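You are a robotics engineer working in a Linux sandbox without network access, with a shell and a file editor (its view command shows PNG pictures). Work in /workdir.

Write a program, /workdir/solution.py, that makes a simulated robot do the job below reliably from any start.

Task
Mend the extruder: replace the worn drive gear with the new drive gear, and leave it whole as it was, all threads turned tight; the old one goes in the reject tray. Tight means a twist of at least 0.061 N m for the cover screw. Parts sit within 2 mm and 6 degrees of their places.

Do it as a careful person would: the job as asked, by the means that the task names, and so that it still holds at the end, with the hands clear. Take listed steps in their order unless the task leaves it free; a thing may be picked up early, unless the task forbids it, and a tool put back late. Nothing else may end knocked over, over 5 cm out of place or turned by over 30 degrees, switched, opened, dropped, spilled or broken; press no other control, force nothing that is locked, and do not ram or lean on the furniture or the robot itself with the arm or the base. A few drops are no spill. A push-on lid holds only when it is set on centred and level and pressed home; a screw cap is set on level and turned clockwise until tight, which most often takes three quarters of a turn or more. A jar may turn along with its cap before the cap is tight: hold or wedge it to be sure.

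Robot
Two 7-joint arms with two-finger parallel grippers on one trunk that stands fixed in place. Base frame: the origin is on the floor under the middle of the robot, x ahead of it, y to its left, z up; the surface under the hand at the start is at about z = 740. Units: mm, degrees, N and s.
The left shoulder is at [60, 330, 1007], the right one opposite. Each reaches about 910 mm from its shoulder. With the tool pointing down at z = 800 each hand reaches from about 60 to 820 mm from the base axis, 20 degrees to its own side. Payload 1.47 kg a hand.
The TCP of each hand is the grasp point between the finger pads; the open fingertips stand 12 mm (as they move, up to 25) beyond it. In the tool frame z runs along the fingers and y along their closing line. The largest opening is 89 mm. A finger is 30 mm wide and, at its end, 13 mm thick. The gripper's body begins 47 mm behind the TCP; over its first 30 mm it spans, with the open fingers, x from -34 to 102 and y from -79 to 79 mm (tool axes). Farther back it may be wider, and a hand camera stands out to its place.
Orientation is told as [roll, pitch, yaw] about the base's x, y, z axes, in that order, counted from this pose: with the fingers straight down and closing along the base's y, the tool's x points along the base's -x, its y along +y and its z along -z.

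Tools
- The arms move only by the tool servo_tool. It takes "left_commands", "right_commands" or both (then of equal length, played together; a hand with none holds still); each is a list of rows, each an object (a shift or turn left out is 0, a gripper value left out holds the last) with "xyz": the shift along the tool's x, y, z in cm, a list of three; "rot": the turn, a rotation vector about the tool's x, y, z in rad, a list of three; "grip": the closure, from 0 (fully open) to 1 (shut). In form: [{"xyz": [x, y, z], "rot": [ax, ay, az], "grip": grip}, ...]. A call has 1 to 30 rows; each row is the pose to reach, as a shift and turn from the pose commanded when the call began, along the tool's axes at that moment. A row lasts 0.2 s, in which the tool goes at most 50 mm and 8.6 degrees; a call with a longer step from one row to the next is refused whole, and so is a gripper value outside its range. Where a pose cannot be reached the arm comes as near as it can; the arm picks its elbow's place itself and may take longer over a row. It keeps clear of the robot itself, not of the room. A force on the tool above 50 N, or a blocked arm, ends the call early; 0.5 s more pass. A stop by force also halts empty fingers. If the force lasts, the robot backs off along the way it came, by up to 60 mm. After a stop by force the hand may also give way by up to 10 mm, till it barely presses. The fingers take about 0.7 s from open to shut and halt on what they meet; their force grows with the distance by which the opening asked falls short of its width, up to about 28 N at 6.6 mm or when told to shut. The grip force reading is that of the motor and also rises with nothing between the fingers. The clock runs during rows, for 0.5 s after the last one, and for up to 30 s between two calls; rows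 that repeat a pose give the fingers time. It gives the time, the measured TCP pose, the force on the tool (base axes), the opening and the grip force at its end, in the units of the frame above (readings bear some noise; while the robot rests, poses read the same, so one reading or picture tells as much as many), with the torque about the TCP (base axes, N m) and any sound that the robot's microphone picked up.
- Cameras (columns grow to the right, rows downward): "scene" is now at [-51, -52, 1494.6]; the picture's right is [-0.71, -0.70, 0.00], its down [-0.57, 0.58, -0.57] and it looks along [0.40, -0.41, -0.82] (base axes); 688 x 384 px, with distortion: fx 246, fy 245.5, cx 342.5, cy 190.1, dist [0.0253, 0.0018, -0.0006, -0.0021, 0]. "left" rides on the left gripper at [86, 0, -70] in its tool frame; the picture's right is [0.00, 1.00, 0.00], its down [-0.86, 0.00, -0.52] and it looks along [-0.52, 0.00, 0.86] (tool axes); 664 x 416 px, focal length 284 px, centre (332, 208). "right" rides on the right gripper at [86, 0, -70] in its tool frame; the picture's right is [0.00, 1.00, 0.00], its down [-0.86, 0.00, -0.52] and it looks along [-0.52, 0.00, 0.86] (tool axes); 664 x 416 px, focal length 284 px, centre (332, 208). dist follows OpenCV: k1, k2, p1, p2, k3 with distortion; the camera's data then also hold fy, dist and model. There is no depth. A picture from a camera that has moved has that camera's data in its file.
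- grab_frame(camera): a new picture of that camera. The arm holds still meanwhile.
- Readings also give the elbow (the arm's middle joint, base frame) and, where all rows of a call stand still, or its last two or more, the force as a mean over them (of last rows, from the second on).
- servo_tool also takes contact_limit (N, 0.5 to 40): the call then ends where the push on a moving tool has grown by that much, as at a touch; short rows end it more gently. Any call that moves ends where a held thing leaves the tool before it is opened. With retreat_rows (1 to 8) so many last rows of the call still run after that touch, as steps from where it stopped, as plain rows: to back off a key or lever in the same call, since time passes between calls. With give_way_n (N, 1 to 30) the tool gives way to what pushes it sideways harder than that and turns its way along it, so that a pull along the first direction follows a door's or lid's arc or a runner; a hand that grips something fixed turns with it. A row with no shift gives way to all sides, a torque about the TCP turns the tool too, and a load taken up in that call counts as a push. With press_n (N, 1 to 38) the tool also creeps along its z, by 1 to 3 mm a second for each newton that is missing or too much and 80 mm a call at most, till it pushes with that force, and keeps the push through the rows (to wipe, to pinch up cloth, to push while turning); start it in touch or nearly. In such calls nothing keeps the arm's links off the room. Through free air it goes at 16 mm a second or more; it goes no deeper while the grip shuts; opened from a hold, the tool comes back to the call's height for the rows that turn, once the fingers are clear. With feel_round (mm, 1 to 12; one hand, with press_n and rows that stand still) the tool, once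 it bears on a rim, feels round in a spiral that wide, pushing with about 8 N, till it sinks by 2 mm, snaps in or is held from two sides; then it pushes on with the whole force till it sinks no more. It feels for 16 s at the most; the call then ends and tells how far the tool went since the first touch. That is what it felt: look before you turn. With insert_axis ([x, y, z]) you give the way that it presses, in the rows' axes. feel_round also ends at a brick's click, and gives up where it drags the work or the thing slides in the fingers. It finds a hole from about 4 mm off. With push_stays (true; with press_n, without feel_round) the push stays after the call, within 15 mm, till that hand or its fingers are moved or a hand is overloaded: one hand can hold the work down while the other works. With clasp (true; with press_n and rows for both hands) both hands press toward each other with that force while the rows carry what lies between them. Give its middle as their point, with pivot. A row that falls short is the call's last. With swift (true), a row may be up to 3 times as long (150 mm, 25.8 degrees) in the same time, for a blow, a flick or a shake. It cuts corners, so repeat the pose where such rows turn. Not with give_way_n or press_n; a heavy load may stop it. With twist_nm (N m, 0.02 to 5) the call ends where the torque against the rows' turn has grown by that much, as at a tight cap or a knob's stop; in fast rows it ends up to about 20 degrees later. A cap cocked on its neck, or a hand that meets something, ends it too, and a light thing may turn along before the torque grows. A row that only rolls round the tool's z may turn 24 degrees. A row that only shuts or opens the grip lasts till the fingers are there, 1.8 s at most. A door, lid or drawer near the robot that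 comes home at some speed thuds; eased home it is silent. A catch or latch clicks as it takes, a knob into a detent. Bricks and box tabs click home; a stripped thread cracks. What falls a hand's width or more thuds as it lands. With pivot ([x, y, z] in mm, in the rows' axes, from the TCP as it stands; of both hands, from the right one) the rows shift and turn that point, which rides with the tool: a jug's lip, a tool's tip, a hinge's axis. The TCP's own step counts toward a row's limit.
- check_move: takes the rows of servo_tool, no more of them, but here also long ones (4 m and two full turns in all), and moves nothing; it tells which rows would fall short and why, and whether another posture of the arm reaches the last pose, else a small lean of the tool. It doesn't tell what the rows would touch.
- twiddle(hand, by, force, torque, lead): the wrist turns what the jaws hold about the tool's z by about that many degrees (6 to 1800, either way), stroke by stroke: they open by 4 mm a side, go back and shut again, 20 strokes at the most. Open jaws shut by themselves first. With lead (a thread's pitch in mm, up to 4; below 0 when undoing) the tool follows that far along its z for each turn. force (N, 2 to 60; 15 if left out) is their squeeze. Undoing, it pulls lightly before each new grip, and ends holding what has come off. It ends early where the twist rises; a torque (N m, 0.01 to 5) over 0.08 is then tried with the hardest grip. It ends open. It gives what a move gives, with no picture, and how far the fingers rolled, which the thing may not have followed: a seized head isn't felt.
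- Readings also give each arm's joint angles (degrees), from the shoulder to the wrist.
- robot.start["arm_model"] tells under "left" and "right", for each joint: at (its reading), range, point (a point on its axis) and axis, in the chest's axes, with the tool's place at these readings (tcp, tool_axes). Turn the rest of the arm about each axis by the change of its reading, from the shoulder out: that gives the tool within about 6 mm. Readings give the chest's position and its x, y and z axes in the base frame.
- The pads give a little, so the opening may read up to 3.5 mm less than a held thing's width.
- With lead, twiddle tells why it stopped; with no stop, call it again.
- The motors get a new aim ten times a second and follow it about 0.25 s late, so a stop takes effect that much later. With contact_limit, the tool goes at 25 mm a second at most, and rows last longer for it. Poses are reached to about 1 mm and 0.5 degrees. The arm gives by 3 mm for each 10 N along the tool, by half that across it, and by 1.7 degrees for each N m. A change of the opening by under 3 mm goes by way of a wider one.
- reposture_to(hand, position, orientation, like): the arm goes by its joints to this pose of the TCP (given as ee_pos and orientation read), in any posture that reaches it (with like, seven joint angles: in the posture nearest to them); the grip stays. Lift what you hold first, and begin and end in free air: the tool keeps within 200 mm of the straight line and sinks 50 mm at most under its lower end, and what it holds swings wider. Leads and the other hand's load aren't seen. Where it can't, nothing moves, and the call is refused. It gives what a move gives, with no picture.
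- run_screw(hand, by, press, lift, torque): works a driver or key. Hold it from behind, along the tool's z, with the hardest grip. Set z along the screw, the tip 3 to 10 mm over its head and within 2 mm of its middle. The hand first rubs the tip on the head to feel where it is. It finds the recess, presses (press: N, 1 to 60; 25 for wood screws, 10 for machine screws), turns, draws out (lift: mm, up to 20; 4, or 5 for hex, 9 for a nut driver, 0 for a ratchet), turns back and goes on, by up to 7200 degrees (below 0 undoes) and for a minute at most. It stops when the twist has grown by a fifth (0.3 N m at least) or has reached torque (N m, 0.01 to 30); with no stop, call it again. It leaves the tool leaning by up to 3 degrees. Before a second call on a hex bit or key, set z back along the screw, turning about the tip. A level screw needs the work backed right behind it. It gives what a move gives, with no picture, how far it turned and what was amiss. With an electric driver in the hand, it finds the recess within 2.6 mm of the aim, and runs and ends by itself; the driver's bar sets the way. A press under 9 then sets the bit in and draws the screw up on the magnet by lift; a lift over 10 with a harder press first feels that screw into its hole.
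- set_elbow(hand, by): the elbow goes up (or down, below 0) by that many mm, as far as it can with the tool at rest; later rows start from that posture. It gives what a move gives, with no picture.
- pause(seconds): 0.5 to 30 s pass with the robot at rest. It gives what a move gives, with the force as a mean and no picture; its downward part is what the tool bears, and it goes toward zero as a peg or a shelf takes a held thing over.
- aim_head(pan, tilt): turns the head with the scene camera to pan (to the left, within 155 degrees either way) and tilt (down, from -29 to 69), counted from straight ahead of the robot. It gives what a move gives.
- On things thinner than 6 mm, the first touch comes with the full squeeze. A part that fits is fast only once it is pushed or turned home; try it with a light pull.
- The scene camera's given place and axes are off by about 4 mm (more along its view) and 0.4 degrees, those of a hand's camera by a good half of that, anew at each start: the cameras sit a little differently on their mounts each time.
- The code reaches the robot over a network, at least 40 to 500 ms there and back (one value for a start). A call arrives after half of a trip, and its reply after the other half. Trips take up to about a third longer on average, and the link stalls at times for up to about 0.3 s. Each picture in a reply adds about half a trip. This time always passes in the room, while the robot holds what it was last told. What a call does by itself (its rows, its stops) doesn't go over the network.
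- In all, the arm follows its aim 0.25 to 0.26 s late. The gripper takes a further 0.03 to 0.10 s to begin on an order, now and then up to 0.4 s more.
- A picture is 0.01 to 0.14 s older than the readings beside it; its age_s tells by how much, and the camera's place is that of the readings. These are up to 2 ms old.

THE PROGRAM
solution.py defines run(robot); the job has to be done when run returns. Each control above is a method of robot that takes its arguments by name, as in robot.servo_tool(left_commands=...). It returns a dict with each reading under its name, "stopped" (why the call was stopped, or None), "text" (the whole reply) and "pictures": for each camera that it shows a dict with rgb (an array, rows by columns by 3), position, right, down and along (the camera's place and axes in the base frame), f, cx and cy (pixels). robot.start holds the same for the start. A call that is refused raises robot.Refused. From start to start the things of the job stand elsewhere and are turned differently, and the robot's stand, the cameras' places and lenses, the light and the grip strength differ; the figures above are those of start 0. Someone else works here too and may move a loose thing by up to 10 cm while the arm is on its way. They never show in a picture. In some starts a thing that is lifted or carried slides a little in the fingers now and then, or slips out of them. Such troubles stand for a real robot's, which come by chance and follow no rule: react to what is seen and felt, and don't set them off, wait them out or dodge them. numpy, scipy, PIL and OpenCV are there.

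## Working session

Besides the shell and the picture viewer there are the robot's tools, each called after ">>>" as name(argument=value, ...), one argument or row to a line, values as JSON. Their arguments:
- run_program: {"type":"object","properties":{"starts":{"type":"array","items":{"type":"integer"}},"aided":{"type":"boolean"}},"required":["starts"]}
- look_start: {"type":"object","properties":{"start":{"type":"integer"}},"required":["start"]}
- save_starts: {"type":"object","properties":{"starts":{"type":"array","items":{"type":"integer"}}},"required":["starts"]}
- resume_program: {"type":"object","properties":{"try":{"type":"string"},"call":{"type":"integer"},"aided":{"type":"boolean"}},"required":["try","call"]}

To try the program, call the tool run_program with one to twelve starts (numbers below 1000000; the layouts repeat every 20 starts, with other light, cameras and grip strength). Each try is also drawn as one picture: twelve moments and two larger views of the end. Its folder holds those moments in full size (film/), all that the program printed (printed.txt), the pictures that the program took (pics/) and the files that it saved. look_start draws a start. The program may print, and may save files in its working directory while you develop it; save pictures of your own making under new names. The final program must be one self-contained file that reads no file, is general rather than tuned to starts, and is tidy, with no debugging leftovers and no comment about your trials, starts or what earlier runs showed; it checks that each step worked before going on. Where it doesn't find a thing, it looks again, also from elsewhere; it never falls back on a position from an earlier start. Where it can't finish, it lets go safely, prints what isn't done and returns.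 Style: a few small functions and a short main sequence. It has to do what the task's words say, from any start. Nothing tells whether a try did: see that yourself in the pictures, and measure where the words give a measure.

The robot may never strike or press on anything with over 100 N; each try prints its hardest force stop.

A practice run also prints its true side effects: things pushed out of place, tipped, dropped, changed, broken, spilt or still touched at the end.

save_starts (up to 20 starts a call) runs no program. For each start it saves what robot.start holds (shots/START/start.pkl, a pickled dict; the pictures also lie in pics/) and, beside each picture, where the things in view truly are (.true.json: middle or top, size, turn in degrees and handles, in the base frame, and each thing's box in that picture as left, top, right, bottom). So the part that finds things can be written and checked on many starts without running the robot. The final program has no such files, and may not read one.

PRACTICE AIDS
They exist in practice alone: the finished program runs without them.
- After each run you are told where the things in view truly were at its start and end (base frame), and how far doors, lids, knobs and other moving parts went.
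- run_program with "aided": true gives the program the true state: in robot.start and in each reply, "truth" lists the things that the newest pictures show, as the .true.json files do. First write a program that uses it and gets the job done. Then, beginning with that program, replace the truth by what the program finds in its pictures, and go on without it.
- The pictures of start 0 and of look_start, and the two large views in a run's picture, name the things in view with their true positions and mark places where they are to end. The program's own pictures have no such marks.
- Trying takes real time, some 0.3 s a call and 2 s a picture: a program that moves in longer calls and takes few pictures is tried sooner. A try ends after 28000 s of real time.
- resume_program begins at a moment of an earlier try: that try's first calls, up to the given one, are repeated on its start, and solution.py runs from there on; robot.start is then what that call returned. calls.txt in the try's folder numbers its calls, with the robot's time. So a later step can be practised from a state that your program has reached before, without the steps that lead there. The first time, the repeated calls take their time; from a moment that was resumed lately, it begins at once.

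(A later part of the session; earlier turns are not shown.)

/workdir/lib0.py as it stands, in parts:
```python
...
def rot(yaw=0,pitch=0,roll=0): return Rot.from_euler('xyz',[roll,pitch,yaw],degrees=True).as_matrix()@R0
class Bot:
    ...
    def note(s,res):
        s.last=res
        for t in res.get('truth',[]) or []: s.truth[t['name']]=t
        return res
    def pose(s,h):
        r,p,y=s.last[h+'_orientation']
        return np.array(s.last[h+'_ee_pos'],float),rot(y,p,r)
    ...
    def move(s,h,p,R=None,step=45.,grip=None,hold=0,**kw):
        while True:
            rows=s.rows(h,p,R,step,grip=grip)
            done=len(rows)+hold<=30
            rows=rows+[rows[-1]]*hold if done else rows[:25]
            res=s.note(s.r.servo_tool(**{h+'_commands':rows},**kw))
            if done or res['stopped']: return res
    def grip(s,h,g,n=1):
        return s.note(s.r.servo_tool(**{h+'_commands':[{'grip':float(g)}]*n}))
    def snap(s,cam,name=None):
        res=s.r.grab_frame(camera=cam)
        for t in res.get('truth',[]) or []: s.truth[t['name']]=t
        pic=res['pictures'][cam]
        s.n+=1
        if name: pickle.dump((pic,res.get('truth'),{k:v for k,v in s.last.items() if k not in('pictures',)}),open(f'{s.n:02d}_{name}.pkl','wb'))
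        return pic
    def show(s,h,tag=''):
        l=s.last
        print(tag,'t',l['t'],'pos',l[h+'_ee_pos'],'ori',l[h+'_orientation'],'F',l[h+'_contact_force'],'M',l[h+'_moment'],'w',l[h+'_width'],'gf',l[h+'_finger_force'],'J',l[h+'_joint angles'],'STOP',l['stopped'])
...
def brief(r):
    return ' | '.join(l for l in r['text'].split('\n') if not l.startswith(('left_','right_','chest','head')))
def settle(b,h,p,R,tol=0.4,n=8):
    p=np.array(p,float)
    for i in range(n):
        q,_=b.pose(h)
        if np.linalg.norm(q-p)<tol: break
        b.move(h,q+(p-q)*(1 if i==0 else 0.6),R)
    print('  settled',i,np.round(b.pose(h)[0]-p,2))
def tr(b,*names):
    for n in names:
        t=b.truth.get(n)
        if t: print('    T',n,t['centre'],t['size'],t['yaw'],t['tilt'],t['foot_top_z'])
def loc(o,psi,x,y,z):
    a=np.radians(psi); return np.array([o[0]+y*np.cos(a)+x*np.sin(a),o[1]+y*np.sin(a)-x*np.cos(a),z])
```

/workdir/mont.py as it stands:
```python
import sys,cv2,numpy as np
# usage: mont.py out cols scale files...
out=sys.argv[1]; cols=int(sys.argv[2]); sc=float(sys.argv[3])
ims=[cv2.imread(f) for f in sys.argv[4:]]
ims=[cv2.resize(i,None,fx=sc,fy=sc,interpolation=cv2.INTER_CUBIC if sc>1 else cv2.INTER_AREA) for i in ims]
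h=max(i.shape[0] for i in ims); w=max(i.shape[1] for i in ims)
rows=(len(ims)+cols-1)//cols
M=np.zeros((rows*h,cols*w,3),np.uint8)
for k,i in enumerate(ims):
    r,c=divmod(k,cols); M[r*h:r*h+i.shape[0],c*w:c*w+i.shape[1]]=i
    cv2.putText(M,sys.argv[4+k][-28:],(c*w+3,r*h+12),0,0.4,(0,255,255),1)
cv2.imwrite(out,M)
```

```bash
cd /workdir && cat > ex10.py <<'EOF'
def run(robot):
    b=Bot(robot); h='right'
    b.show(h,'start'); tr(b,'new drive gear')
    b.note(robot.pause(seconds=0.5)); b.show(h,'pause'); b.snap(h); tr(b,'new drive gear')
    b.note(robot.pause(seconds=2)); b.show(h,'pause'); b.snap(h); tr(b,'new drive gear')
    b.grip(h,0.72); b.show(h,'open'); b.snap(h,'rel'); tr(b,'new drive gear')
EOF
cat lib0.py ex10.py > solution.py; cat runs/012_start2/calls.txt | sed -n 255,275p; python mont.py v/a.png 3 0.8 runs/012_start2/pics/*.png
```

```text
255 497.5 s servo_tool
256 498.6 s servo_tool
257 499.7 s servo_tool
258 500.7 s servo_tool
259 501.8 s servo_tool
260 502.8 s servo_tool
261 503.9 s servo_tool
262 505.3 s servo_tool
263 506.1 s servo_tool
264 507.2 s servo_tool
265 512.1 s servo_tool
266 512.5 s grab_frame
267 514.1 s pause
268 515.5 s servo_tool
269 515.9 s grab_frame
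270 518.2 s servo_tool
271 518.6 s grab_frame
272 520.0 s servo_tool
273 520.4 s grab_frame
274 522.2 s servo_tool
275 523.5 s servo_tool
```

>>> resume_program(
  try="011_start2",
  call=266,
  aided=true,
)

```text
start 2: the program ran to its end; ended at 520 s after 6 calls; force stops 0; side effects: none; picture: runs/013_start2/film.png
truly, at the start (base frame, mm): extruder middle [437.0, 26.0, 786.0], turned -64.0 degrees; extruder cover middle [439.0, 26.0, 824.0], turned -64.0 degrees; new drive gear middle [253.0, 117.0, 755.0], turned 148.0 degrees; cover screw middle [456.0, 35.0, 823.0], turned -64.0 degrees; reject top [465.0, -171.0, 752.0], turned -91.0 degrees; hex screwdriver middle [325.0, -159.0, 809.0], turned -91.0 degrees; reject tray middle [465.0, -171.0, 759.0], turned -91.0 degrees; extruder kit board middle [387.0, 30.0, 770.0], turned -91.0 degrees; extruder leaflet middle [679.0, 24.0, 873.0], turned -90.0 degrees
truly, at the end (base frame, mm): extruder middle [437.0, 26.0, 786.0], turned -64.0 degrees; extruder cover middle [311.0, -2.0, 752.0], turned -90.0 degrees; new drive gear middle [437.0, 26.0, 813.0], turned -106.0 degrees; cover screw middle [330.0, -1.0, 758.0], turned 33.0 degrees; worn drive gear middle [463.0, -172.0, 759.0], turned -90.0 degrees; reject top [465.0, -171.0, 752.0], turned -91.0 degrees; extruder kit board middle [387.0, 30.0, 770.0], turned -91.0 degrees; reject tray middle [465.0, -171.0, 759.0], turned -91.0 degrees; hex screwdriver middle [325.0, -159.0, 809.0], turned -91.0 degrees; extruder leaflet middle [679.0, 24.0, 873.0], turned -90.0 degrees
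start t 512.5 pos [441.6, 27.5, 846.6] ori [0.6, 29.5, 25.5] F [-0.9, 0.0, 1.3] M [0.02, -0.03, -0.01] w 16.1 gf 26.1 J [10.7, 50.5, 44.7, 76.0, -19.9, 92.8, -150.0] STOP None
    T new drive gear [438.0, 26.0, 818.0] [16.0, 16.0, 15.0] -102.0 9 [809.0, 828.0]
pause t 514.1 pos [441.6, 27.5, 846.7] ori [0.6, 29.5, 25.5] F [-0.8, -1.1, 0.3] M [0.01, -0.03, -0.01] w 16.1 gf 25.9 J [10.7, 50.5, 44.7, 76.0, -19.9, 92.8, -150.0] STOP None
    T new drive gear [438.0, 26.0, 819.0] [16.0, 16.0, 15.0] -102.0 9 [809.0, 828.0]
pause t 517.5 pos [441.6, 27.5, 846.8] ori [0.6, 29.5, 25.5] F [-0.8, 0.8, 0.0] M [0.01, 0.01, 0.0] w 16.1 gf 26.1 J [10.7, 50.5, 44.7, 76.0, -19.9, 92.9, -150.0] STOP None
    T new drive gear [438.0, 26.0, 819.0] [16.0, 16.0, 15.0] -102.0 9 [810.0, 828.0]
open t 519.5 pos [441.6, 27.5, 846.8] ori [0.6, 29.5, 25.5] F [0.5, 0.2, 0.8] M [-0.01, -0.01, 0.0] w 25.0 gf 0.0 J [10.7, 50.5, 44.7, 76.0, -19.9, 92.9, -150.0] STOP None
    T new drive gear [437.0, 26.0, 813.0] [16.0, 16.0, 15.0] -106.0 0 [806.0, 821.0]
```

View /workdir/v/a.png

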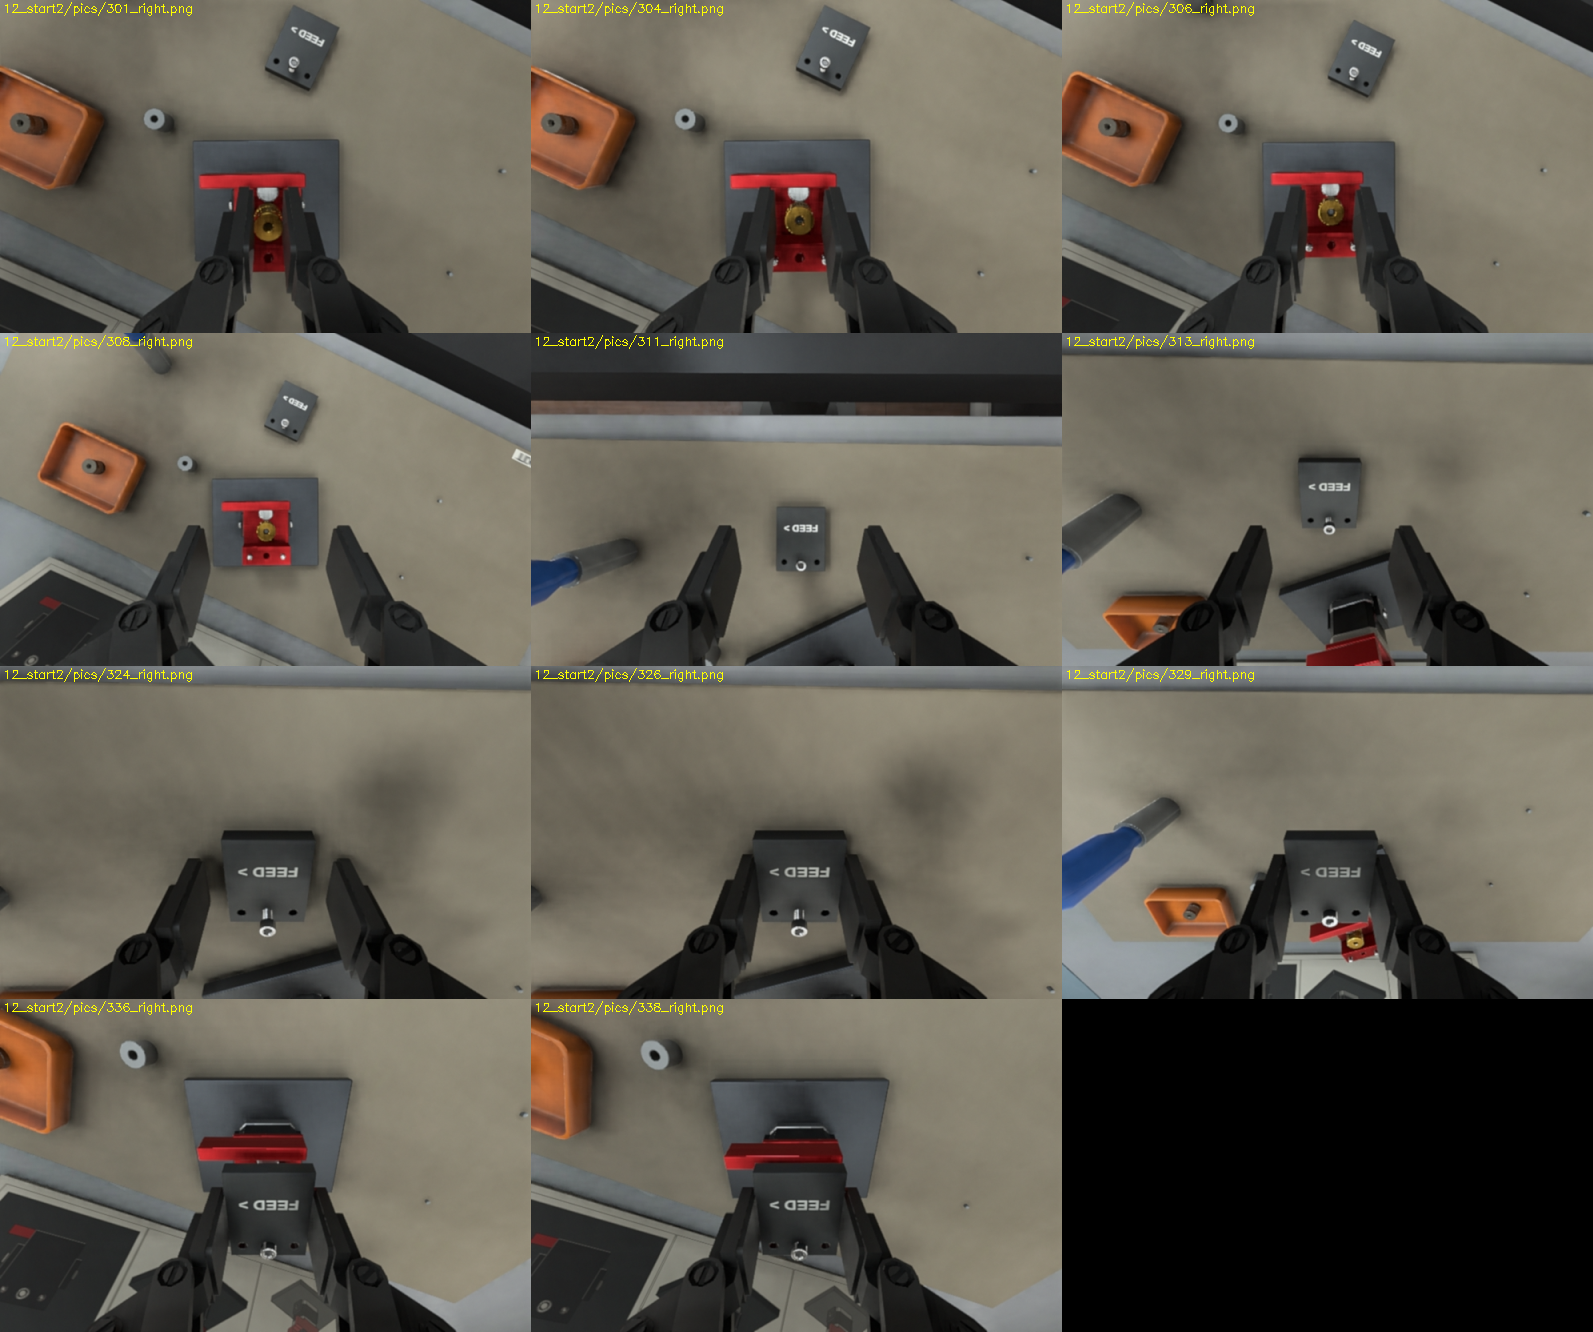

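```bash
cd /workdir && cat > ex11.py <<'EOF'
def run(robot):
    b=Bot(robot); h='right'
    b.note(robot.pause(seconds=0.5))
    o=(437.4,26.05); psi=25.7
    R=rot(psi,30)
    b.move(h,loc(o,psi,0,3.1,860),R); b.grip(h,1); settle(b,h,loc(o,psi,0,3.1,856),R)
    r=b.move(h,loc(o,psi,0,3.1,845),R,step=0.5,contact_limit=2); b.show(h,'touch'); print(brief(r)); b.snap(h,'press'); tr(b,'new drive gear')
    Rm=b.pose(h)[1]
    r=b.note(robot.servo_tool(right_commands=[{}]*10,press_n=12,insert_axis=list(Rm.T@[0,0,-1.]))); print(brief(r)); b.show(h,'pressed'); b.snap(h,'press'); tr(b,'new drive gear')
    b.move(h,loc(o,psi,0,3.1,900),R); b.grip(h,0.35); b.snap(h,'rel'); tr(b,'new drive gear','extruder')
    R=rot(0,30); b.move(h,[311,-2,900],R); b.snap(h,'cov'); tr(b,'extruder cover','cover screw')
    c=b.truth['extruder cover']; C=np.array(c['centre'][:2]); ph=c['yaw']+90
    R=rot(ph)
    b.move(h,[*C,830],R); b.move(h,[*C,785],R); settle(b,h,[*C,774],R)
    b.grip(h,1); b.show(h,'shut'); b.snap(h,'cov')
    b.move(h,[*C,790],R,step=4); b.move(h,[*C,890],R); b.snap(h,'held'); tr(b,'extruder cover','cover screw')
    R=rot(psi)
    b.move(h,loc(o,psi,1,1.5,890),R); b.move(h,loc(o,psi,1,1.5,865),R); settle(b,h,loc(o,psi,1,1.5,860),R); b.snap(h,'held'); tr(b,'extruder cover','cover screw')
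    r=b.move(h,loc(o,psi,1,1.5,843),R,step=1,contact_limit=3); b.show(h,'touch'); print(brief(r)); b.snap(h,'on'); tr(b,'extruder cover','cover screw')
    r=b.note(robot.servo_tool(right_commands=[{}]*5,press_n=10,feel_round=3)); print(brief(r)); b.show(h,'felt');  b.snap(h,'on'); tr(b,'extruder cover','cover screw','extruder')
    b.grip(h,0.35); b.snap(h,'on'); tr(b,'extruder cover','cover screw','extruder')
    b.move(h,loc(o,psi,0,21,890),R); b.snap(h,'on'); tr(b,'extruder cover','cover screw','extruder')
EOF
cat lib0.py ex11.py > solution.py; tail -2 runs/013_start2/calls.txt
```

```text
271 519.5 s servo_tool
272 519.9 s grab_frame
```

>>> resume_program(
  try="013_start2",
  call=272,
  aided=true,
)

```text
start 2: the program ran to its end; ended at 596 s after 47 calls; force stops 0; side effects: none; picture: runs/014_start2/film.png
truly, at the start (base frame, mm): extruder middle [437.0, 26.0, 786.0], turned -64.0 degrees; extruder cover middle [439.0, 26.0, 824.0], turned -64.0 degrees; new drive gear middle [253.0, 117.0, 755.0], turned 148.0 degrees; cover screw middle [456.0, 35.0, 823.0], turned -64.0 degrees; reject top [465.0, -171.0, 752.0], turned -91.0 degrees; hex screwdriver middle [325.0, -159.0, 809.0], turned -91.0 degrees; reject tray middle [465.0, -171.0, 759.0], turned -91.0 degrees; extruder kit board middle [387.0, 30.0, 770.0], turned -91.0 degrees; extruder leaflet middle [679.0, 24.0, 873.0], turned -90.0 degrees
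truly, at the end (base frame, mm): extruder middle [442.0, 25.0, 786.0], turned -68.0 degrees; extruder cover middle [443.0, 26.0, 824.0], turned -69.0 degrees; cover screw middle [461.0, 33.0, 828.0], turned 58.0 degrees; worn drive gear middle [463.0, -172.0, 759.0], turned -90.0 degrees; reject top [465.0, -171.0, 752.0], turned -91.0 degrees; extruder kit board middle [387.0, 30.0, 770.0], turned -91.0 degrees; extruder leaflet middle [679.0, 24.0, 873.0], turned -90.0 degrees; hex screwdriver middle [325.0, -159.0, 809.0], turned -91.0 degrees; reject tray middle [465.0, -171.0, 759.0], turned -91.0 degrees
[748.0, 825.0]
    T extruder cover [311.0, -2.0, 752.0] [42.0, 55.0, 9.0] -90.0 0 [748.0, 757.0]
    T cover screw [330.0, -1.0, 758.0] [8.0, 8.0, 21.0] 33.0 0 [748.0, 769.0]
  settled 7 [-0.3  0.2 -0.8]
shut t 552.6 pos [310.7, -1.5, 773.3] ori [0.3, 0.2, -0.1] F [0.1, 0.0, 0.3] M [0.02, -0.01, 0.01] w 42.4 gf 25.8 J [1.9, 16.9, 48.4, 140.0, -24.3, 30.8, -109.7] STOP None
    T extruder cover [311.0, -4.0, 870.0] [42.0, 55.0, 9.0] -90.0 0 [865.0, 875.0]
    T cover screw [331.0, -4.0, 869.0] [8.0, 8.0, 21.0] 33.0 0 [859.0, 880.0]
  settled 7 [-0.79 -0.2   0.7 ]
    T extruder cover [439.0, 26.0, 840.0] [42.0, 55.0, 9.0] -64.0 0 [835.0, 844.0]
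    T cover screw [457.0, 35.0, 839.0] [8.0, 8.0, 21.0] 58.0 0 [828.0, 849.0]
touch t 572.4 pos [438.0, 25.5, 849.8] ori [-0.2, 0.0, 25.6] F [0.0, 0.0, 1.5] M [0.03, -0.02, 0.01] w 42.4 gf 26.2 J [-2.5, 26.1, 50.0, 113.9, -25.7, 51.6, -144.5] STOP stopped in row 12 (right hand): the force on the tool changed by as much as was asked; the commanded pose now lies on the row's line, as far along as the tool got
t: 572.4 | right joints allow a turn about the tool's z of: [340.0, -50.0] | stopped in row 12 (right hand): the force on the tool changed by as much as was asked; the commanded pose now lies on the row's line, as far along as the tool got
    T extruder cover [439.0, 26.0, 829.0] [42.0, 55.0, 9.0] -64.0 0 [824.0, 834.0]
    T cover screw [457.0, 35.0, 828.0] [8.0, 8.0, 21.0] 61.0 0 [818.0, 839.0]
t: 590.9 | right joints allow a turn about the tool's z of: [340.0, -50.0] | the right tool went since the first touch: [3.6, -0.3, 0.1]
felt t 590.9 pos [442.2, 25.8, 845.4] ori [-0.3, -0.1, 20.7] F [4.1, 0.1, 8.8] M [0.06, 0.17, -0.01] w 42.4 gf 25.8 J [-1.2, 26.7, 48.4, 113.4, -26.0, 51.1, -139.7] STOP None
    T extruder cover [443.0, 26.0, 825.0] [42.0, 55.0, 9.0] -69.0 0 [820.0, 829.0]
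    T cover screw [461.0, 33.0, 828.0] [8.0, 8.0, 21.0] 58.0 0 [818.0, 839.0]
    T extruder [442.0, 25.0, 786.0] [120.0, 100.0, 77.0] -68.0 0 [748.0, 825.0]
    T extruder cover [443.0, 26.0, 824.0] [42.0, 55.0, 9.0] -69.0 0 [820.0, 829.0]
    T cover screw [461.0, 33.0, 828.0] [8.0, 8.0, 21.0] 58.0 0 [818.0, 839.0]
    T extruder [442.0, 25.0, 786.0] [120.0, 100.0, 77.0] -68.0 0 [748.0, 825.0]
    T extruder cover [443.0, 26.0, 824.0] [42.0, 55.0, 9.0] -69.0 0 [820.0, 829.0]
    T cover screw [461.0, 33.0, 828.0] [8.0, 8.0, 21.0] 58.0 0 [818.0, 839.0]
    T extruder [442.0, 25.0, 786.0] [120.0, 100.0, 77.0] -68.0 0 [748.0, 825.0]
```

```bash
cd /workdir && head -14 runs/014_start2/printed.txt; python mont.py v/a.png 3 0.8 runs/014_start2/pics/*.png; tail -2 runs/014_start2/calls.txt
```

```text
  settled 1 [0.21 0.31 0.  ]
touch t 529.5 pos [439.5, 28.4, 848.6] ori [-0.2, 30.3, 25.6] F [0.1, 0.3, 0.6] M [-0.03, -0.01, -0.01] w 0.2 gf 21.0 J [11.8, 51.0, 44.4, 74.5, -20.1, 94.6, -149.8] STOP stopped in row 19 (right hand): the force on the tool changed by as much as was asked; the commanded pose now lies on the row's line, as far along as the tool got
t: 529.5 | right joints allow a turn about the tool's z of: [350.0, -40.0] | heard: snap | stopped in row 19 (right hand): the force on the tool changed by as much as was asked; the commanded pose now lies on the row's line, as far along as the tool got
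    T new drive gear [437.0, 26.0, 812.0] [16.0, 16.0, 15.0] -105.0 0 [804.0, 819.0]
t: 532.9 | right joints allow a turn about the tool's z of: [350.0, -40.0]
pressed t 532.9 pos [439.0, 28.5, 847.6] ori [0.0, 30.1, 25.8] F [-1.8, -4.2, 12.8] M [-0.13, 0.08, -0.02] w 0.2 gf 20.3 J [11.6, 50.9, 44.5, 74.9, -20.1, 94.2, -149.9] STOP None
    T new drive gear [437.0, 26.0, 812.0] [16.0, 16.0, 15.0] -105.0 0 [804.0, 819.0]
    T new drive gear [437.0, 26.0, 812.0] [16.0, 16.0, 15.0] -105.0 0 [804.0, 819.0]
    T extruder [437.0, 26.0, 786.0] [120.0, 100.0, 77.0] -64.0 0 [748.0, 825.0]
    T extruder cover [311.0, -2.0, 752.0] [42.0, 55.0, 9.0] -90.0 0 [748.0, 757.0]
    T cover screw [330.0, -1.0, 758.0] [8.0, 8.0, 21.0] 33.0 0 [748.0, 769.0]
  settled 7 [-0.3  0.2 -0.8]
shut t 552.6 pos [310.7, -1.5, 773.3] ori [0.3, 0.2, -0.1] F [0.1, 0.0, 0.3] M [0.02, -0.01, 0.01] w 42.4 gf 25.8 J [1.9, 16.9, 48.4, 140.0, -24.3, 30.8, -109.7] STOP None
    T extruder cover [311.0, -4.0, 870.0] [42.0, 55.0, 9.0] -90.0 0 [865.0, 875.0]
318 594.9 s servo_tool
319 595.3 s grab_frame
```

View /workdir/v/a.png

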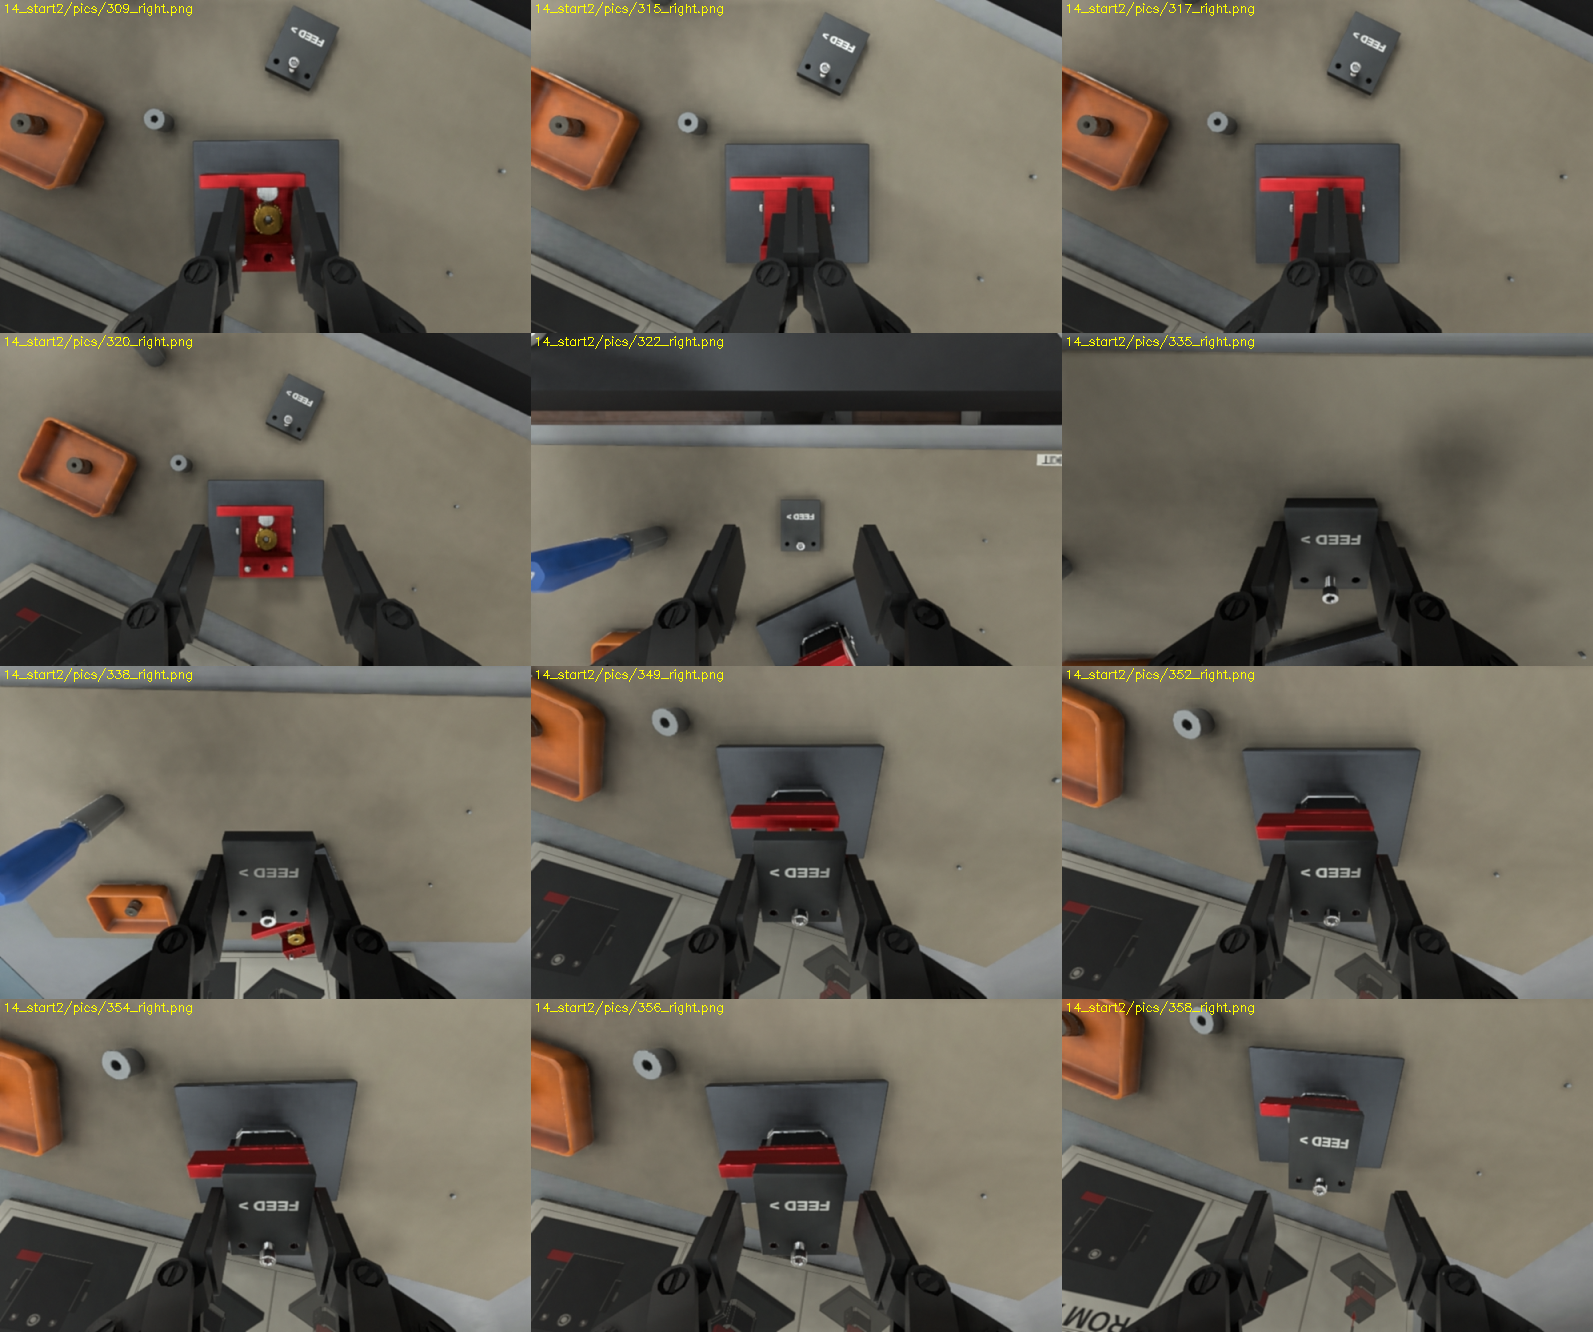

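```bash
cd /workdir && cat > ex12.py <<'EOF'
def run(robot):
    b=Bot(robot); h='right'
    b.note(robot.pause(seconds=0.5))
    S=np.array([461.3,32.9]); R=rot(22)
    b.move(h,[*S,880],R,grip=0.8); b.move(h,[*S,866],R); settle(b,h,[*S,859.8],R); b.snap(h,'screw')
    b.grip(h,1); b.show(h,'shut'); b.snap(h,'screw');tr(b,'cover screw')
    for i in range(5):
        r=b.note(robot.twiddle(hand=h,by=1800,force=15,lead=0.8,torque=0.1)); print(brief(r)); b.show(h,'tw'); b.snap(h,'screw'); tr(b,'cover screw','extruder')
        if r['stopped']: break
EOF
cat lib0.py ex12.py > solution.py; grep -h "roll\|stopp" runs/005_start2/printed.txt runs/006_start2/printed.txt | head
```

```text
touch t 30.1 pos [455.4, 36.5, 854.5] ori [0.2, 0.0, -63.8] F [-0.3, -0.9, -0.5] M [0.0, 0.03, 0.0] w 17.5 gf 0.2 J [81.9, 27.0, -43.6, 109.2, 23.2, 52.7, -89.2] STOP stopped in row 11 (right hand): the force on the tool changed by as much as was asked; the commanded pose now lies on the row's line, as far along as the tool got
fingers rolled: -720.0
t: 178.6 | fingers rolled: -960.0 | strokes: 6
t: 221.0 | fingers rolled: -570.0 | strokes: 4 | stopped: it has come off its thread and is still held
```

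>>> resume_program(
  try="014_start2",
  call=319,
  aided=true,
)

```text
start 2: the program ran to its end; ended at 743 s after 15 calls; force stops 0; side effects: none; picture: runs/015_start2/film.png
truly, at the start (base frame, mm): extruder middle [437.0, 26.0, 786.0], turned -64.0 degrees; extruder cover middle [439.0, 26.0, 824.0], turned -64.0 degrees; new drive gear middle [253.0, 117.0, 755.0], turned 148.0 degrees; cover screw middle [456.0, 35.0, 823.0], turned -64.0 degrees; reject top [465.0, -171.0, 752.0], turned -91.0 degrees; hex screwdriver middle [325.0, -159.0, 809.0], turned -91.0 degrees; reject tray middle [465.0, -171.0, 759.0], turned -91.0 degrees; extruder kit board middle [387.0, 30.0, 770.0], turned -91.0 degrees; extruder leaflet middle [679.0, 24.0, 873.0], turned -90.0 degrees
truly, at the end (base frame, mm): extruder middle [442.0, 25.0, 786.0], turned -67.0 degrees; extruder cover middle [443.0, 25.0, 824.0], turned -66.0 degrees; cover screw middle [461.0, 33.0, 823.0], turned 13.0 degrees; worn drive gear middle [463.0, -172.0, 759.0], turned -90.0 degrees; reject top [465.0, -171.0, 752.0], turned -91.0 degrees; extruder kit board middle [387.0, 30.0, 770.0], turned -91.0 degrees; extruder leaflet middle [679.0, 24.0, 873.0], turned -90.0 degrees; reject tray middle [465.0, -171.0, 759.0], turned -91.0 degrees; hex screwdriver middle [325.0, -159.0, 809.0], turned -91.0 degrees
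  settled 5 [0.3 0.1 0.1]
shut t 606.3 pos [460.8, 33.3, 859.8] ori [0.2, 0.1, 21.9] F [0.1, 2.6, 0.0] M [0.07, -0.02, -0.13] w 7.8 gf 25.8 J [-0.5, 28.8, 48.2, 108.0, -25.8, 54.8, -142.3] STOP None
    T cover screw [460.0, 33.0, 828.0] [8.0, 8.0, 21.0] 41.0 0 [818.0, 839.0]
t: 668.8 | fingers rolled: 1210.0 | strokes: 7
tw t 668.8 pos [460.8, 33.0, 857.4] ori [-0.1, 0.3, 71.5] F [-0.8, 0.4, -0.3] M [0.01, 0.01, 0.0] w 13.4 gf 0.1 J [45.9, 20.6, -4.0, 109.0, 1.5, 50.7, 149.6] STOP None
    T cover screw [461.0, 33.0, 826.0] [8.0, 8.0, 21.0] -78.0 0 [815.0, 836.0]
    T extruder [441.0, 25.0, 786.0] [120.0, 100.0, 77.0] -67.0 0 [748.0, 825.0]
t: 742.5 | fingers rolled: 965.0 | strokes: 8 | stopped: the twist at the wrist rose to the torque asked for
tw t 742.5 pos [460.8, 33.4, 855.3] ori [0.8, -0.2, -140.5] F [-1.0, -0.2, 0.4] M [-0.01, -0.02, -0.02] w 13.4 gf 0.0 J [26.9, 21.7, 17.1, 108.8, -9.1, 50.9, 9.2] STOP the twist at the wrist rose to the torque asked for
    T cover screw [461.0, 33.0, 823.0] [8.0, 8.0, 21.0] 13.0 0 [813.0, 834.0]
    T extruder [442.0, 25.0, 786.0] [120.0, 100.0, 77.0] -67.0 0 [748.0, 825.0]
```

```bash
cd /workdir && cat > ex13.py <<'EOF'
def run(robot):
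    b=Bot(robot); h='right'
    b.note(robot.pause(seconds=0.5))
    def mz(n=6):
        m=[]
        for i in range(n): m.append(b.note(robot.pause(seconds=0.5))[h+'_moment'][2])
        return np.round(np.mean(m),3),np.round(np.std(m),3)
    print('free',mz(10)); print(b.last['text'])
    b.grip(h,1); b.show(h,'shut'); print('shut',mz())
    for i in range(14):
        b.note(robot.servo_tool(right_commands=[{'rot':[0,0,np.radians(a)]} for a in (1.5,3,4.5)])); m=mz(); b.snap(h)
        print(i,m,b.last[h+'_orientation'],b.last[h+'_contact_force'],b.last[h+'_width'],b.last.get('heard'),b.truth['cover screw']['yaw'],b.truth['extruder']['yaw'],b.truth['extruder cover']['yaw'])
    b.grip(h,0.8); print(mz())
EOF
cat lib0.py ex13.py > solution.py; tail -1 runs/015_start2/calls.txt
```

```text
334 742.9 s grab_frame
```

>>> resume_program(
  try="015_start2",
  call=334,
  aided=true,
)

```text
start 2: the program ran to its end; ended at 919 s after 137 calls; force stops 0; side effects: none; picture: runs/016_start2/film.png
truly, at the start (base frame, mm): extruder middle [437.0, 26.0, 786.0], turned -64.0 degrees; extruder cover middle [439.0, 26.0, 824.0], turned -64.0 degrees; new drive gear middle [253.0, 117.0, 755.0], turned 148.0 degrees; cover screw middle [456.0, 35.0, 823.0], turned -64.0 degrees; reject top [465.0, -171.0, 752.0], turned -91.0 degrees; hex screwdriver middle [325.0, -159.0, 809.0], turned -91.0 degrees; reject tray middle [465.0, -171.0, 759.0], turned -91.0 degrees; extruder kit board middle [387.0, 30.0, 770.0], turned -91.0 degrees; extruder leaflet middle [679.0, 24.0, 873.0], turned -90.0 degrees
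truly, at the end (base frame, mm): extruder middle [442.0, 25.0, 786.0], turned -67.0 degrees; extruder cover middle [443.0, 24.0, 824.0], turned -66.0 degrees; cover screw middle [461.0, 33.0, 823.0], turned 12.0 degrees; worn drive gear middle [463.0, -173.0, 759.0], turned -90.0 degrees; reject top [465.0, -171.0, 752.0], turned -91.0 degrees; extruder kit board middle [387.0, 30.0, 770.0], turned -91.0 degrees; extruder leaflet middle [679.0, 24.0, 873.0], turned -90.0 degrees; reject tray middle [465.0, -171.0, 759.0], turned -91.0 degrees; hex screwdriver middle [325.0, -160.0, 809.0], turned -91.0 degrees
.024))
t: 756.8
left_ee_pos: [349.8, 401.8, 1108.0]
left_orientation: [0.0, 0.0, 0.0]
left_contact_force: [0.0, -0.2, -0.6]
left_mean force: [0.39, 0.13, -0.14]
left_moment: [0.0, 0.03, -0.01]
left_width: 88.6
left_finger_force: 0.1
left_joint angles: [44.1, -46.5, -34.5, 122.7, -24.5, 97.5, -164.6]
left_elbow: [-51.5, 480.4, 1240.2]
right_ee_pos: [460.6, 33.3, 856.2]
right_orientation: [0.9, -0.6, -140.1]
right_contact_force: [0.1, -0.3, -0.7]
right_mean force: [-0.18, -0.15, -0.11]
right_moment: [0.03, -0.03, 0.04]
right_width: 13.9
right_finger_force: 0.1
right_joint angles: [26.8, 21.9, 17.3, 108.4, -9.3, 51.6, 8.9]
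right_elbow: [191.4, -247.8, 1261.7]
chest position: [0.2, -0.0, 1007.1]
chest axes: [[1.0, 0.0, 0.0], [0.0, 1.0, 0.0], [0.0, 0.0, 1.0]]
head pan, tilt: [4.8, 59.6]
shut t 758.1 pos [460.6, 33.3, 856.1] ori [0.9, -0.6, -140.0] F [0.7, -0.1, 0.0] M [0.01, 0.0, 0.01] w 7.5 gf 26.0 J [26.8, 21.9, 17.3, 108.4, -9.3, 51.6, 8.8] STOP None
shut (np.float64(0.037), np.float64(0.009))
0 (np.float64(0.055), np.float64(0.023)) [0.9, -0.6, -144.2] [0.1, 0.9, -0.5] 7.7 None 12.0 -67.0 -66.0
1 (np.float64(0.053), np.float64(0.017)) [0.9, -0.5, -148.8] [-0.2, -1.3, 2.3] 7.7 None 11.0 -67.0 -66.0
2 (np.float64(0.042), np.float64(0.012)) [0.8, -0.5, -153.2] [0.3, 0.4, 0.1] 8.0 None 11.0 -67.0 -66.0
3 (np.float64(0.047), np.float64(0.019)) [1.1, -0.3, -157.7] [-0.1, 0.1, 0.7] 8.0 None 10.0 -67.0 -66.0
4 (np.float64(0.04), np.float64(0.022)) [0.9, -0.3, -162.2] [-0.4, -0.7, 0.2] 8.0 None 10.0 -67.0 -66.0
5 (np.float64(0.032), np.float64(0.007)) [0.8, -0.3, -166.7] [-2.3, 0.3, 2.1] 8.0 None 10.0 -67.0 -66.0
6 (np.float64(0.023), np.float64(0.016)) [1.2, 0.0, -171.4] [-0.3, 0.0, -0.1] 8.4 None 9.0 -67.0 -66.0
7 (np.float64(-0.015), np.float64(0.022)) [1.1, -0.1, -176.0] [0.3, 0.4, -0.7] 8.2 None 10.0 -67.0 -66.0
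8 (np.float64(-0.012), np.float64(0.015)) [0.7, 0.3, 179.6] [2.8, 1.9, 0.6] 8.2 None 10.0 -67.0 -66.0
9 (np.float64(-0.018), np.float64(0.011)) [0.8, 0.1, 175.2] [0.9, 3.0, 0.0] 8.2 None 10.0 -67.0 -66.0
10 (np.float64(-0.037), np.float64(0.012)) [1.0, 0.0, 170.6] [-2.9, 1.5, 0.5] 7.4 None 12.0 -67.0 -66.0
11 (np.float64(-0.005), np.float64(0.022)) [0.8, 0.2, 166.2] [0.3, -0.1, -0.2] 7.3 None 13.0 -67.0 -66.0
12 (np.float64(0.045), np.float64(0.013)) [0.9, 0.4, 161.5] [-2.4, -0.3, 0.7] 7.3 None 13.0 -67.0 -66.0
13 (np.float64(0.062), np.float64(0.026)) [0.7, 0.4, 157.2] [-0.3, 2.0, -0.5] 7.4 None 12.0 -67.0 -66.0
(np.float64(-0.005), np.float64(0.021))
```

```bash
cd /workdir && cat > ex14.py <<'EOF'
def run(robot):
    b=Bot(robot); h='right'
    b.note(robot.pause(seconds=0.5))
    p,R=b.pose(h)
    b.move(h,p+[0,0,90],R); 
    R=rot(-91)
    b.move(h,[325,-159,950],R,grip=0.3); b.snap(h,'drv'); b.move(h,[325,-159,880],R); b.snap(h,'drv'); settle(b,h,[325,-159.3,850],R)
    b.grip(h,1); b.show(h,'shut'); b.snap(h,'drv'); tr(b,'hex screwdriver')
    b.move(h,[325,-159.3,920],R,step=10); b.show(h,'up'); b.move(h,[325,-159.3,980],R); b.snap(h,'drv'); tr(b,'hex screwdriver')
    b.move(h,[461,33,980],R); b.move(h,[461,33,950],R); settle(b,h,[461,33,941],R); b.snap(h,'drv'); tr(b,'hex screwdriver','cover screw'); print(b.truth['hex screwdriver'])
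    r=b.note(robot.run_screw(hand=h,by=30,press=10,lift=5,torque=0.04)); print(brief(r)); b.show(h); b.snap(h,'drv'); tr(b,'hex screwdriver','cover screw','extruder')
EOF
cat lib0.py ex14.py > solution.py
```

```text
(no output)
```

>>> resume_program(
  try="015_start2",
  call=334,
  aided=true,
)

```text
start 2: the program ran to its end; ended at 794 s after 26 calls; force stops 0; side effects: ex key is still touched; picture: runs/017_start2/film.png
truly, at the start (base frame, mm): extruder middle [437.0, 26.0, 786.0], turned -64.0 degrees; extruder cover middle [439.0, 26.0, 824.0], turned -64.0 degrees; new drive gear middle [253.0, 117.0, 755.0], turned 148.0 degrees; cover screw middle [456.0, 35.0, 823.0], turned -64.0 degrees; reject top [465.0, -171.0, 752.0], turned -91.0 degrees; hex screwdriver middle [325.0, -159.0, 809.0], turned -91.0 degrees; reject tray middle [465.0, -171.0, 759.0], turned -91.0 degrees; extruder kit board middle [387.0, 30.0, 770.0], turned -91.0 degrees; extruder leaflet middle [679.0, 24.0, 873.0], turned -90.0 degrees
truly, at the end (base frame, mm): extruder middle [442.0, 25.0, 786.0], turned -67.0 degrees; extruder cover middle [443.0, 25.0, 824.0], turned -66.0 degrees; cover screw middle [461.0, 33.0, 823.0], turned 12.0 degrees; worn drive gear middle [463.0, -172.0, 759.0], turned -90.0 degrees; reject top [465.0, -171.0, 752.0], turned -91.0 degrees; hex screwdriver middle [461.0, 33.0, 890.0], turned -142.0 degrees; extruder kit board middle [387.0, 30.0, 770.0], turned -91.0 degrees; extruder leaflet middle [679.0, 24.0, 873.0], turned -90.0 degrees; reject tray middle [465.0, -171.0, 759.0], turned -91.0 degrees
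  settled 2 [-0.2  0.   0.2]
shut t 754.2 pos [324.9, -159.1, 850.4] ori [0.1, 0.4, -90.9] F [0.1, -0.9, 0.0] M [-0.01, -0.03, -0.02] w 23.3 gf 26.2 J [23.4, -19.6, 9.8, 157.6, 5.4, 41.6, -60.5] STOP None
    T hex screwdriver [325.0, -159.0, 809.0] [27.0, 23.0, 118.0] -91.0 0 [750.0, 868.0]
up t 757.0 pos [327.3, -157.0, 921.3] ori [0.0, -0.2, -91.4] F [-0.1, 0.4, 0.9] M [-0.02, -0.02, -0.01] w 23.3 gf 25.4 J [23.4, -27.2, 9.1, 150.2, 4.8, 56.9, -59.7] STOP None
    T hex screwdriver [324.0, -159.0, 940.0] [27.0, 23.0, 118.0] -91.0 0 [881.0, 1000.0]
  settled 7 [-0.4  1.1 -0.8]
    T hex screwdriver [460.0, 33.0, 899.0] [27.0, 23.0, 118.0] -91.0 1 [840.0, 958.0]
    T cover screw [461.0, 33.0, 823.0] [8.0, 8.0, 21.0] 14.0 0 [813.0, 834.0]
{'name': 'hex screwdriver', 'centre': [460.0, 33.0, 899.0], 'size': [27.0, 23.0, 118.0], 'yaw': -91.0, 'tilt': 1, 'foot_top_z': [840.0, 958.0]}
t: 793.4 | turned: 5.0 | stopped: the twist has grown
 t 793.4 pos [460.8, 32.9, 931.0] ori [0.0, 0.8, -141.9] F [-0.7, 0.2, 0.6] M [0.01, 0.02, 0.01] w 23.3 gf 25.7 J [31.9, 14.9, 11.3, 104.6, -3.5, 60.0, 6.4] STOP the twist has grown
    T hex screwdriver [461.0, 33.0, 890.0] [27.0, 23.0, 118.0] -142.0 0 [831.0, 949.0]
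    T cover screw [461.0, 33.0, 823.0] [8.0, 8.0, 21.0] 12.0 0 [813.0, 834.0]
    T extruder [442.0, 25.0, 786.0] [120.0, 100.0, 77.0] -67.0 0 [748.0, 825.0]
```

```bash
cd /workdir && cat > ex15.py <<'EOF'
def run(robot):
    b=Bot(robot); h='right'
    b.note(robot.pause(seconds=0.5))
    def mz(n=8):
        m=[]
        for i in range(n): m.append(b.note(robot.pause(seconds=0.5))[h+'_moment'][2])
        return float(np.round(np.mean(m),3))
    def step(a):
        b.note(robot.servo_tool(right_commands=[{'rot':[0,0,np.radians(a*k)]} for k in (.33,.66,1)])); m=mz(); b.snap(h)
        print(a,m,b.last[h+'_orientation'][2],b.last[h+'_contact_force'],'drv',b.truth['hex screwdriver']['yaw'],'screw',b.truth['cover screw']['yaw'],'ext',b.truth['extruder']['yaw'],b.truth['extruder cover']['yaw'])
        return m
    print(mz())
    for i in range(14):
        if step(2.5)>0.16: break
    for i in range(22): step(-3)
EOF
cat lib0.py ex15.py > solution.py; tail -1 runs/017_start2/calls.txt
```

```text
360 793.8 s grab_frame
```

>>> resume_program(
  try="017_start2",
  call=360,
  aided=true,
)

```text
start 2: the program ran to its end; ended at 1144 s after 269 calls; force stops 0; side effects: ex key is still touched; picture: runs/018_start2/film.png
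truly, at the start (base frame, mm): extruder middle [437.0, 26.0, 786.0], turned -64.0 degrees; extruder cover middle [439.0, 26.0, 824.0], turned -64.0 degrees; new drive gear middle [253.0, 117.0, 755.0], turned 148.0 degrees; cover screw middle [456.0, 35.0, 823.0], turned -64.0 degrees; reject top [465.0, -171.0, 752.0], turned -91.0 degrees; hex screwdriver middle [325.0, -159.0, 809.0], turned -91.0 degrees; reject tray middle [465.0, -171.0, 759.0], turned -91.0 degrees; extruder kit board middle [387.0, 30.0, 770.0], turned -91.0 degrees; extruder leaflet middle [679.0, 24.0, 873.0], turned -90.0 degrees
truly, at the end (base frame, mm): extruder middle [442.0, 25.0, 786.0], turned -67.0 degrees; extruder cover middle [444.0, 24.0, 824.0], turned -65.0 degrees; cover screw middle [461.0, 33.0, 823.0], turned 56.0 degrees; worn drive gear middle [463.0, -173.0, 759.0], turned -90.0 degrees; reject top [465.0, -171.0, 752.0], turned -91.0 degrees; hex screwdriver middle [461.0, 33.0, 890.0], turned -86.0 degrees; extruder kit board middle [387.0, 30.0, 770.0], turned -91.0 degrees; extruder leaflet middle [679.0, 24.0, 873.0], turned -90.0 degrees; reject tray middle [465.0, -171.0, 759.0], turned -91.0 degrees
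0.01
2.5 -0.002 -144.6 [0.0, 1.3, -0.1] drv -144.0 screw 12.0 ext -67.0 -66.0
2.5 0.042 -147.1 [-1.1, 1.8, 0.3] drv -147.0 screw 12.0 ext -67.0 -66.0
2.5 0.153 -149.4 [0.4, 1.6, -0.2] drv -149.0 screw 11.0 ext -67.0 -66.0
2.5 0.188 -152.0 [1.1, 0.7, 0.9] drv -152.0 screw 8.0 ext -67.0 -66.0
-3 0.001 -149.2 [0.6, -0.4, -0.3] drv -149.0 screw 8.0 ext -67.0 -66.0
-3 -0.011 -146.2 [0.8, 0.0, -0.6] drv -146.0 screw 8.0 ext -67.0 -66.0
-3 -0.006 -143.2 [-0.9, -0.2, -0.5] drv -143.0 screw 8.0 ext -67.0 -66.0
-3 -0.003 -140.1 [-0.6, 0.6, -0.7] drv -140.0 screw 8.0 ext -67.0 -66.0
-3 0.0 -136.9 [0.6, -1.3, 0.8] drv -137.0 screw 8.0 ext -67.0 -66.0
-3 -0.006 -134.2 [-0.5, 0.2, 0.2] drv -134.0 screw 8.0 ext -67.0 -66.0
-3 -0.111 -131.3 [-0.1, 0.2, 0.3] drv -131.0 screw 9.0 ext -67.0 -66.0
-3 -0.099 -128.2 [-0.9, 0.0, 0.7] drv -128.0 screw 12.0 ext -67.0 -66.0
-3 -0.121 -124.9 [-0.4, 2.2, 0.7] drv -125.0 screw 15.0 ext -67.0 -66.0
-3 -0.091 -122.0 [-1.1, 0.5, 3.1] drv -122.0 screw 18.0 ext -67.0 -66.0
-3 -0.057 -118.9 [-1.2, 0.4, -0.5] drv -119.0 screw 21.0 ext -67.0 -65.0
-3 -0.071 -115.9 [2.2, 0.0, -0.2] drv -116.0 screw 24.0 ext -67.0 -65.0
-3 -0.034 -112.9 [0.2, 1.6, 0.7] drv -113.0 screw 27.0 ext -67.0 -65.0
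-3 -0.025 -109.8 [-0.5, 0.8, -0.6] drv -110.0 screw 31.0 ext -67.0 -65.0
-3 -0.008 -107.0 [0.1, -0.4, -0.7] drv -107.0 screw 34.0 ext -67.0 -65.0
-3 -0.031 -104.2 [-2.2, -1.3, -1.3] drv -104.0 screw 37.0 ext -67.0 -65.0
-3 -0.036 -101.1 [-0.7, -0.6, 0.2] drv -101.0 screw 39.0 ext -67.0 -65.0
-3 -0.018 -98.1 [-0.6, 0.0, 0.1] drv -98.0 screw 43.0 ext -67.0 -65.0
-3 -0.003 -95.1 [-0.8, -0.1, -0.8] drv -95.0 screw 46.0 ext -67.0 -65.0
-3 -0.016 -92.0 [-1.3, 0.0, 0.7] drv -92.0 screw 50.0 ext -67.0 -65.0
-3 -0.02 -89.3 [-0.2, 1.5, 0.0] drv -89.0 screw 53.0 ext -67.0 -65.0
-3 -0.011 -86.1 [0.2, 0.7, -0.2] drv -86.0 screw 56.0 ext -67.0 -65.0
```

```bash
cd /workdir && cat > ex16.py <<'EOF'
def run(robot):
    b=Bot(robot); h='right'
    b.note(robot.pause(seconds=0.5))
    for tq,f,by in ((0.1,15,360),(0.1,15,360),(0.1,15,360),(0.07,15,360),(0.07,28,360),(0.1,28,360),(0.12,15,360),(0.15,15,360),(0.2,15,360)):
        r=b.note(robot.twiddle(hand=h,by=by,force=f,lead=0.8,torque=tq)); b.snap(h); print(tq,f,brief(r),b.last[h+'_ee_pos'],b.last[h+'_orientation'],'screw',b.truth['cover screw']['yaw'],'ext',b.truth['extruder']['yaw'],b.truth['extruder cover']['yaw'])
        p,R=b.pose(h); settle(b,h,[461,33.2,855.5],rot(b.last[h+'_orientation'][2]))
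EOF
cat lib0.py ex16.py > solution.py
```

```text
(no output)
```

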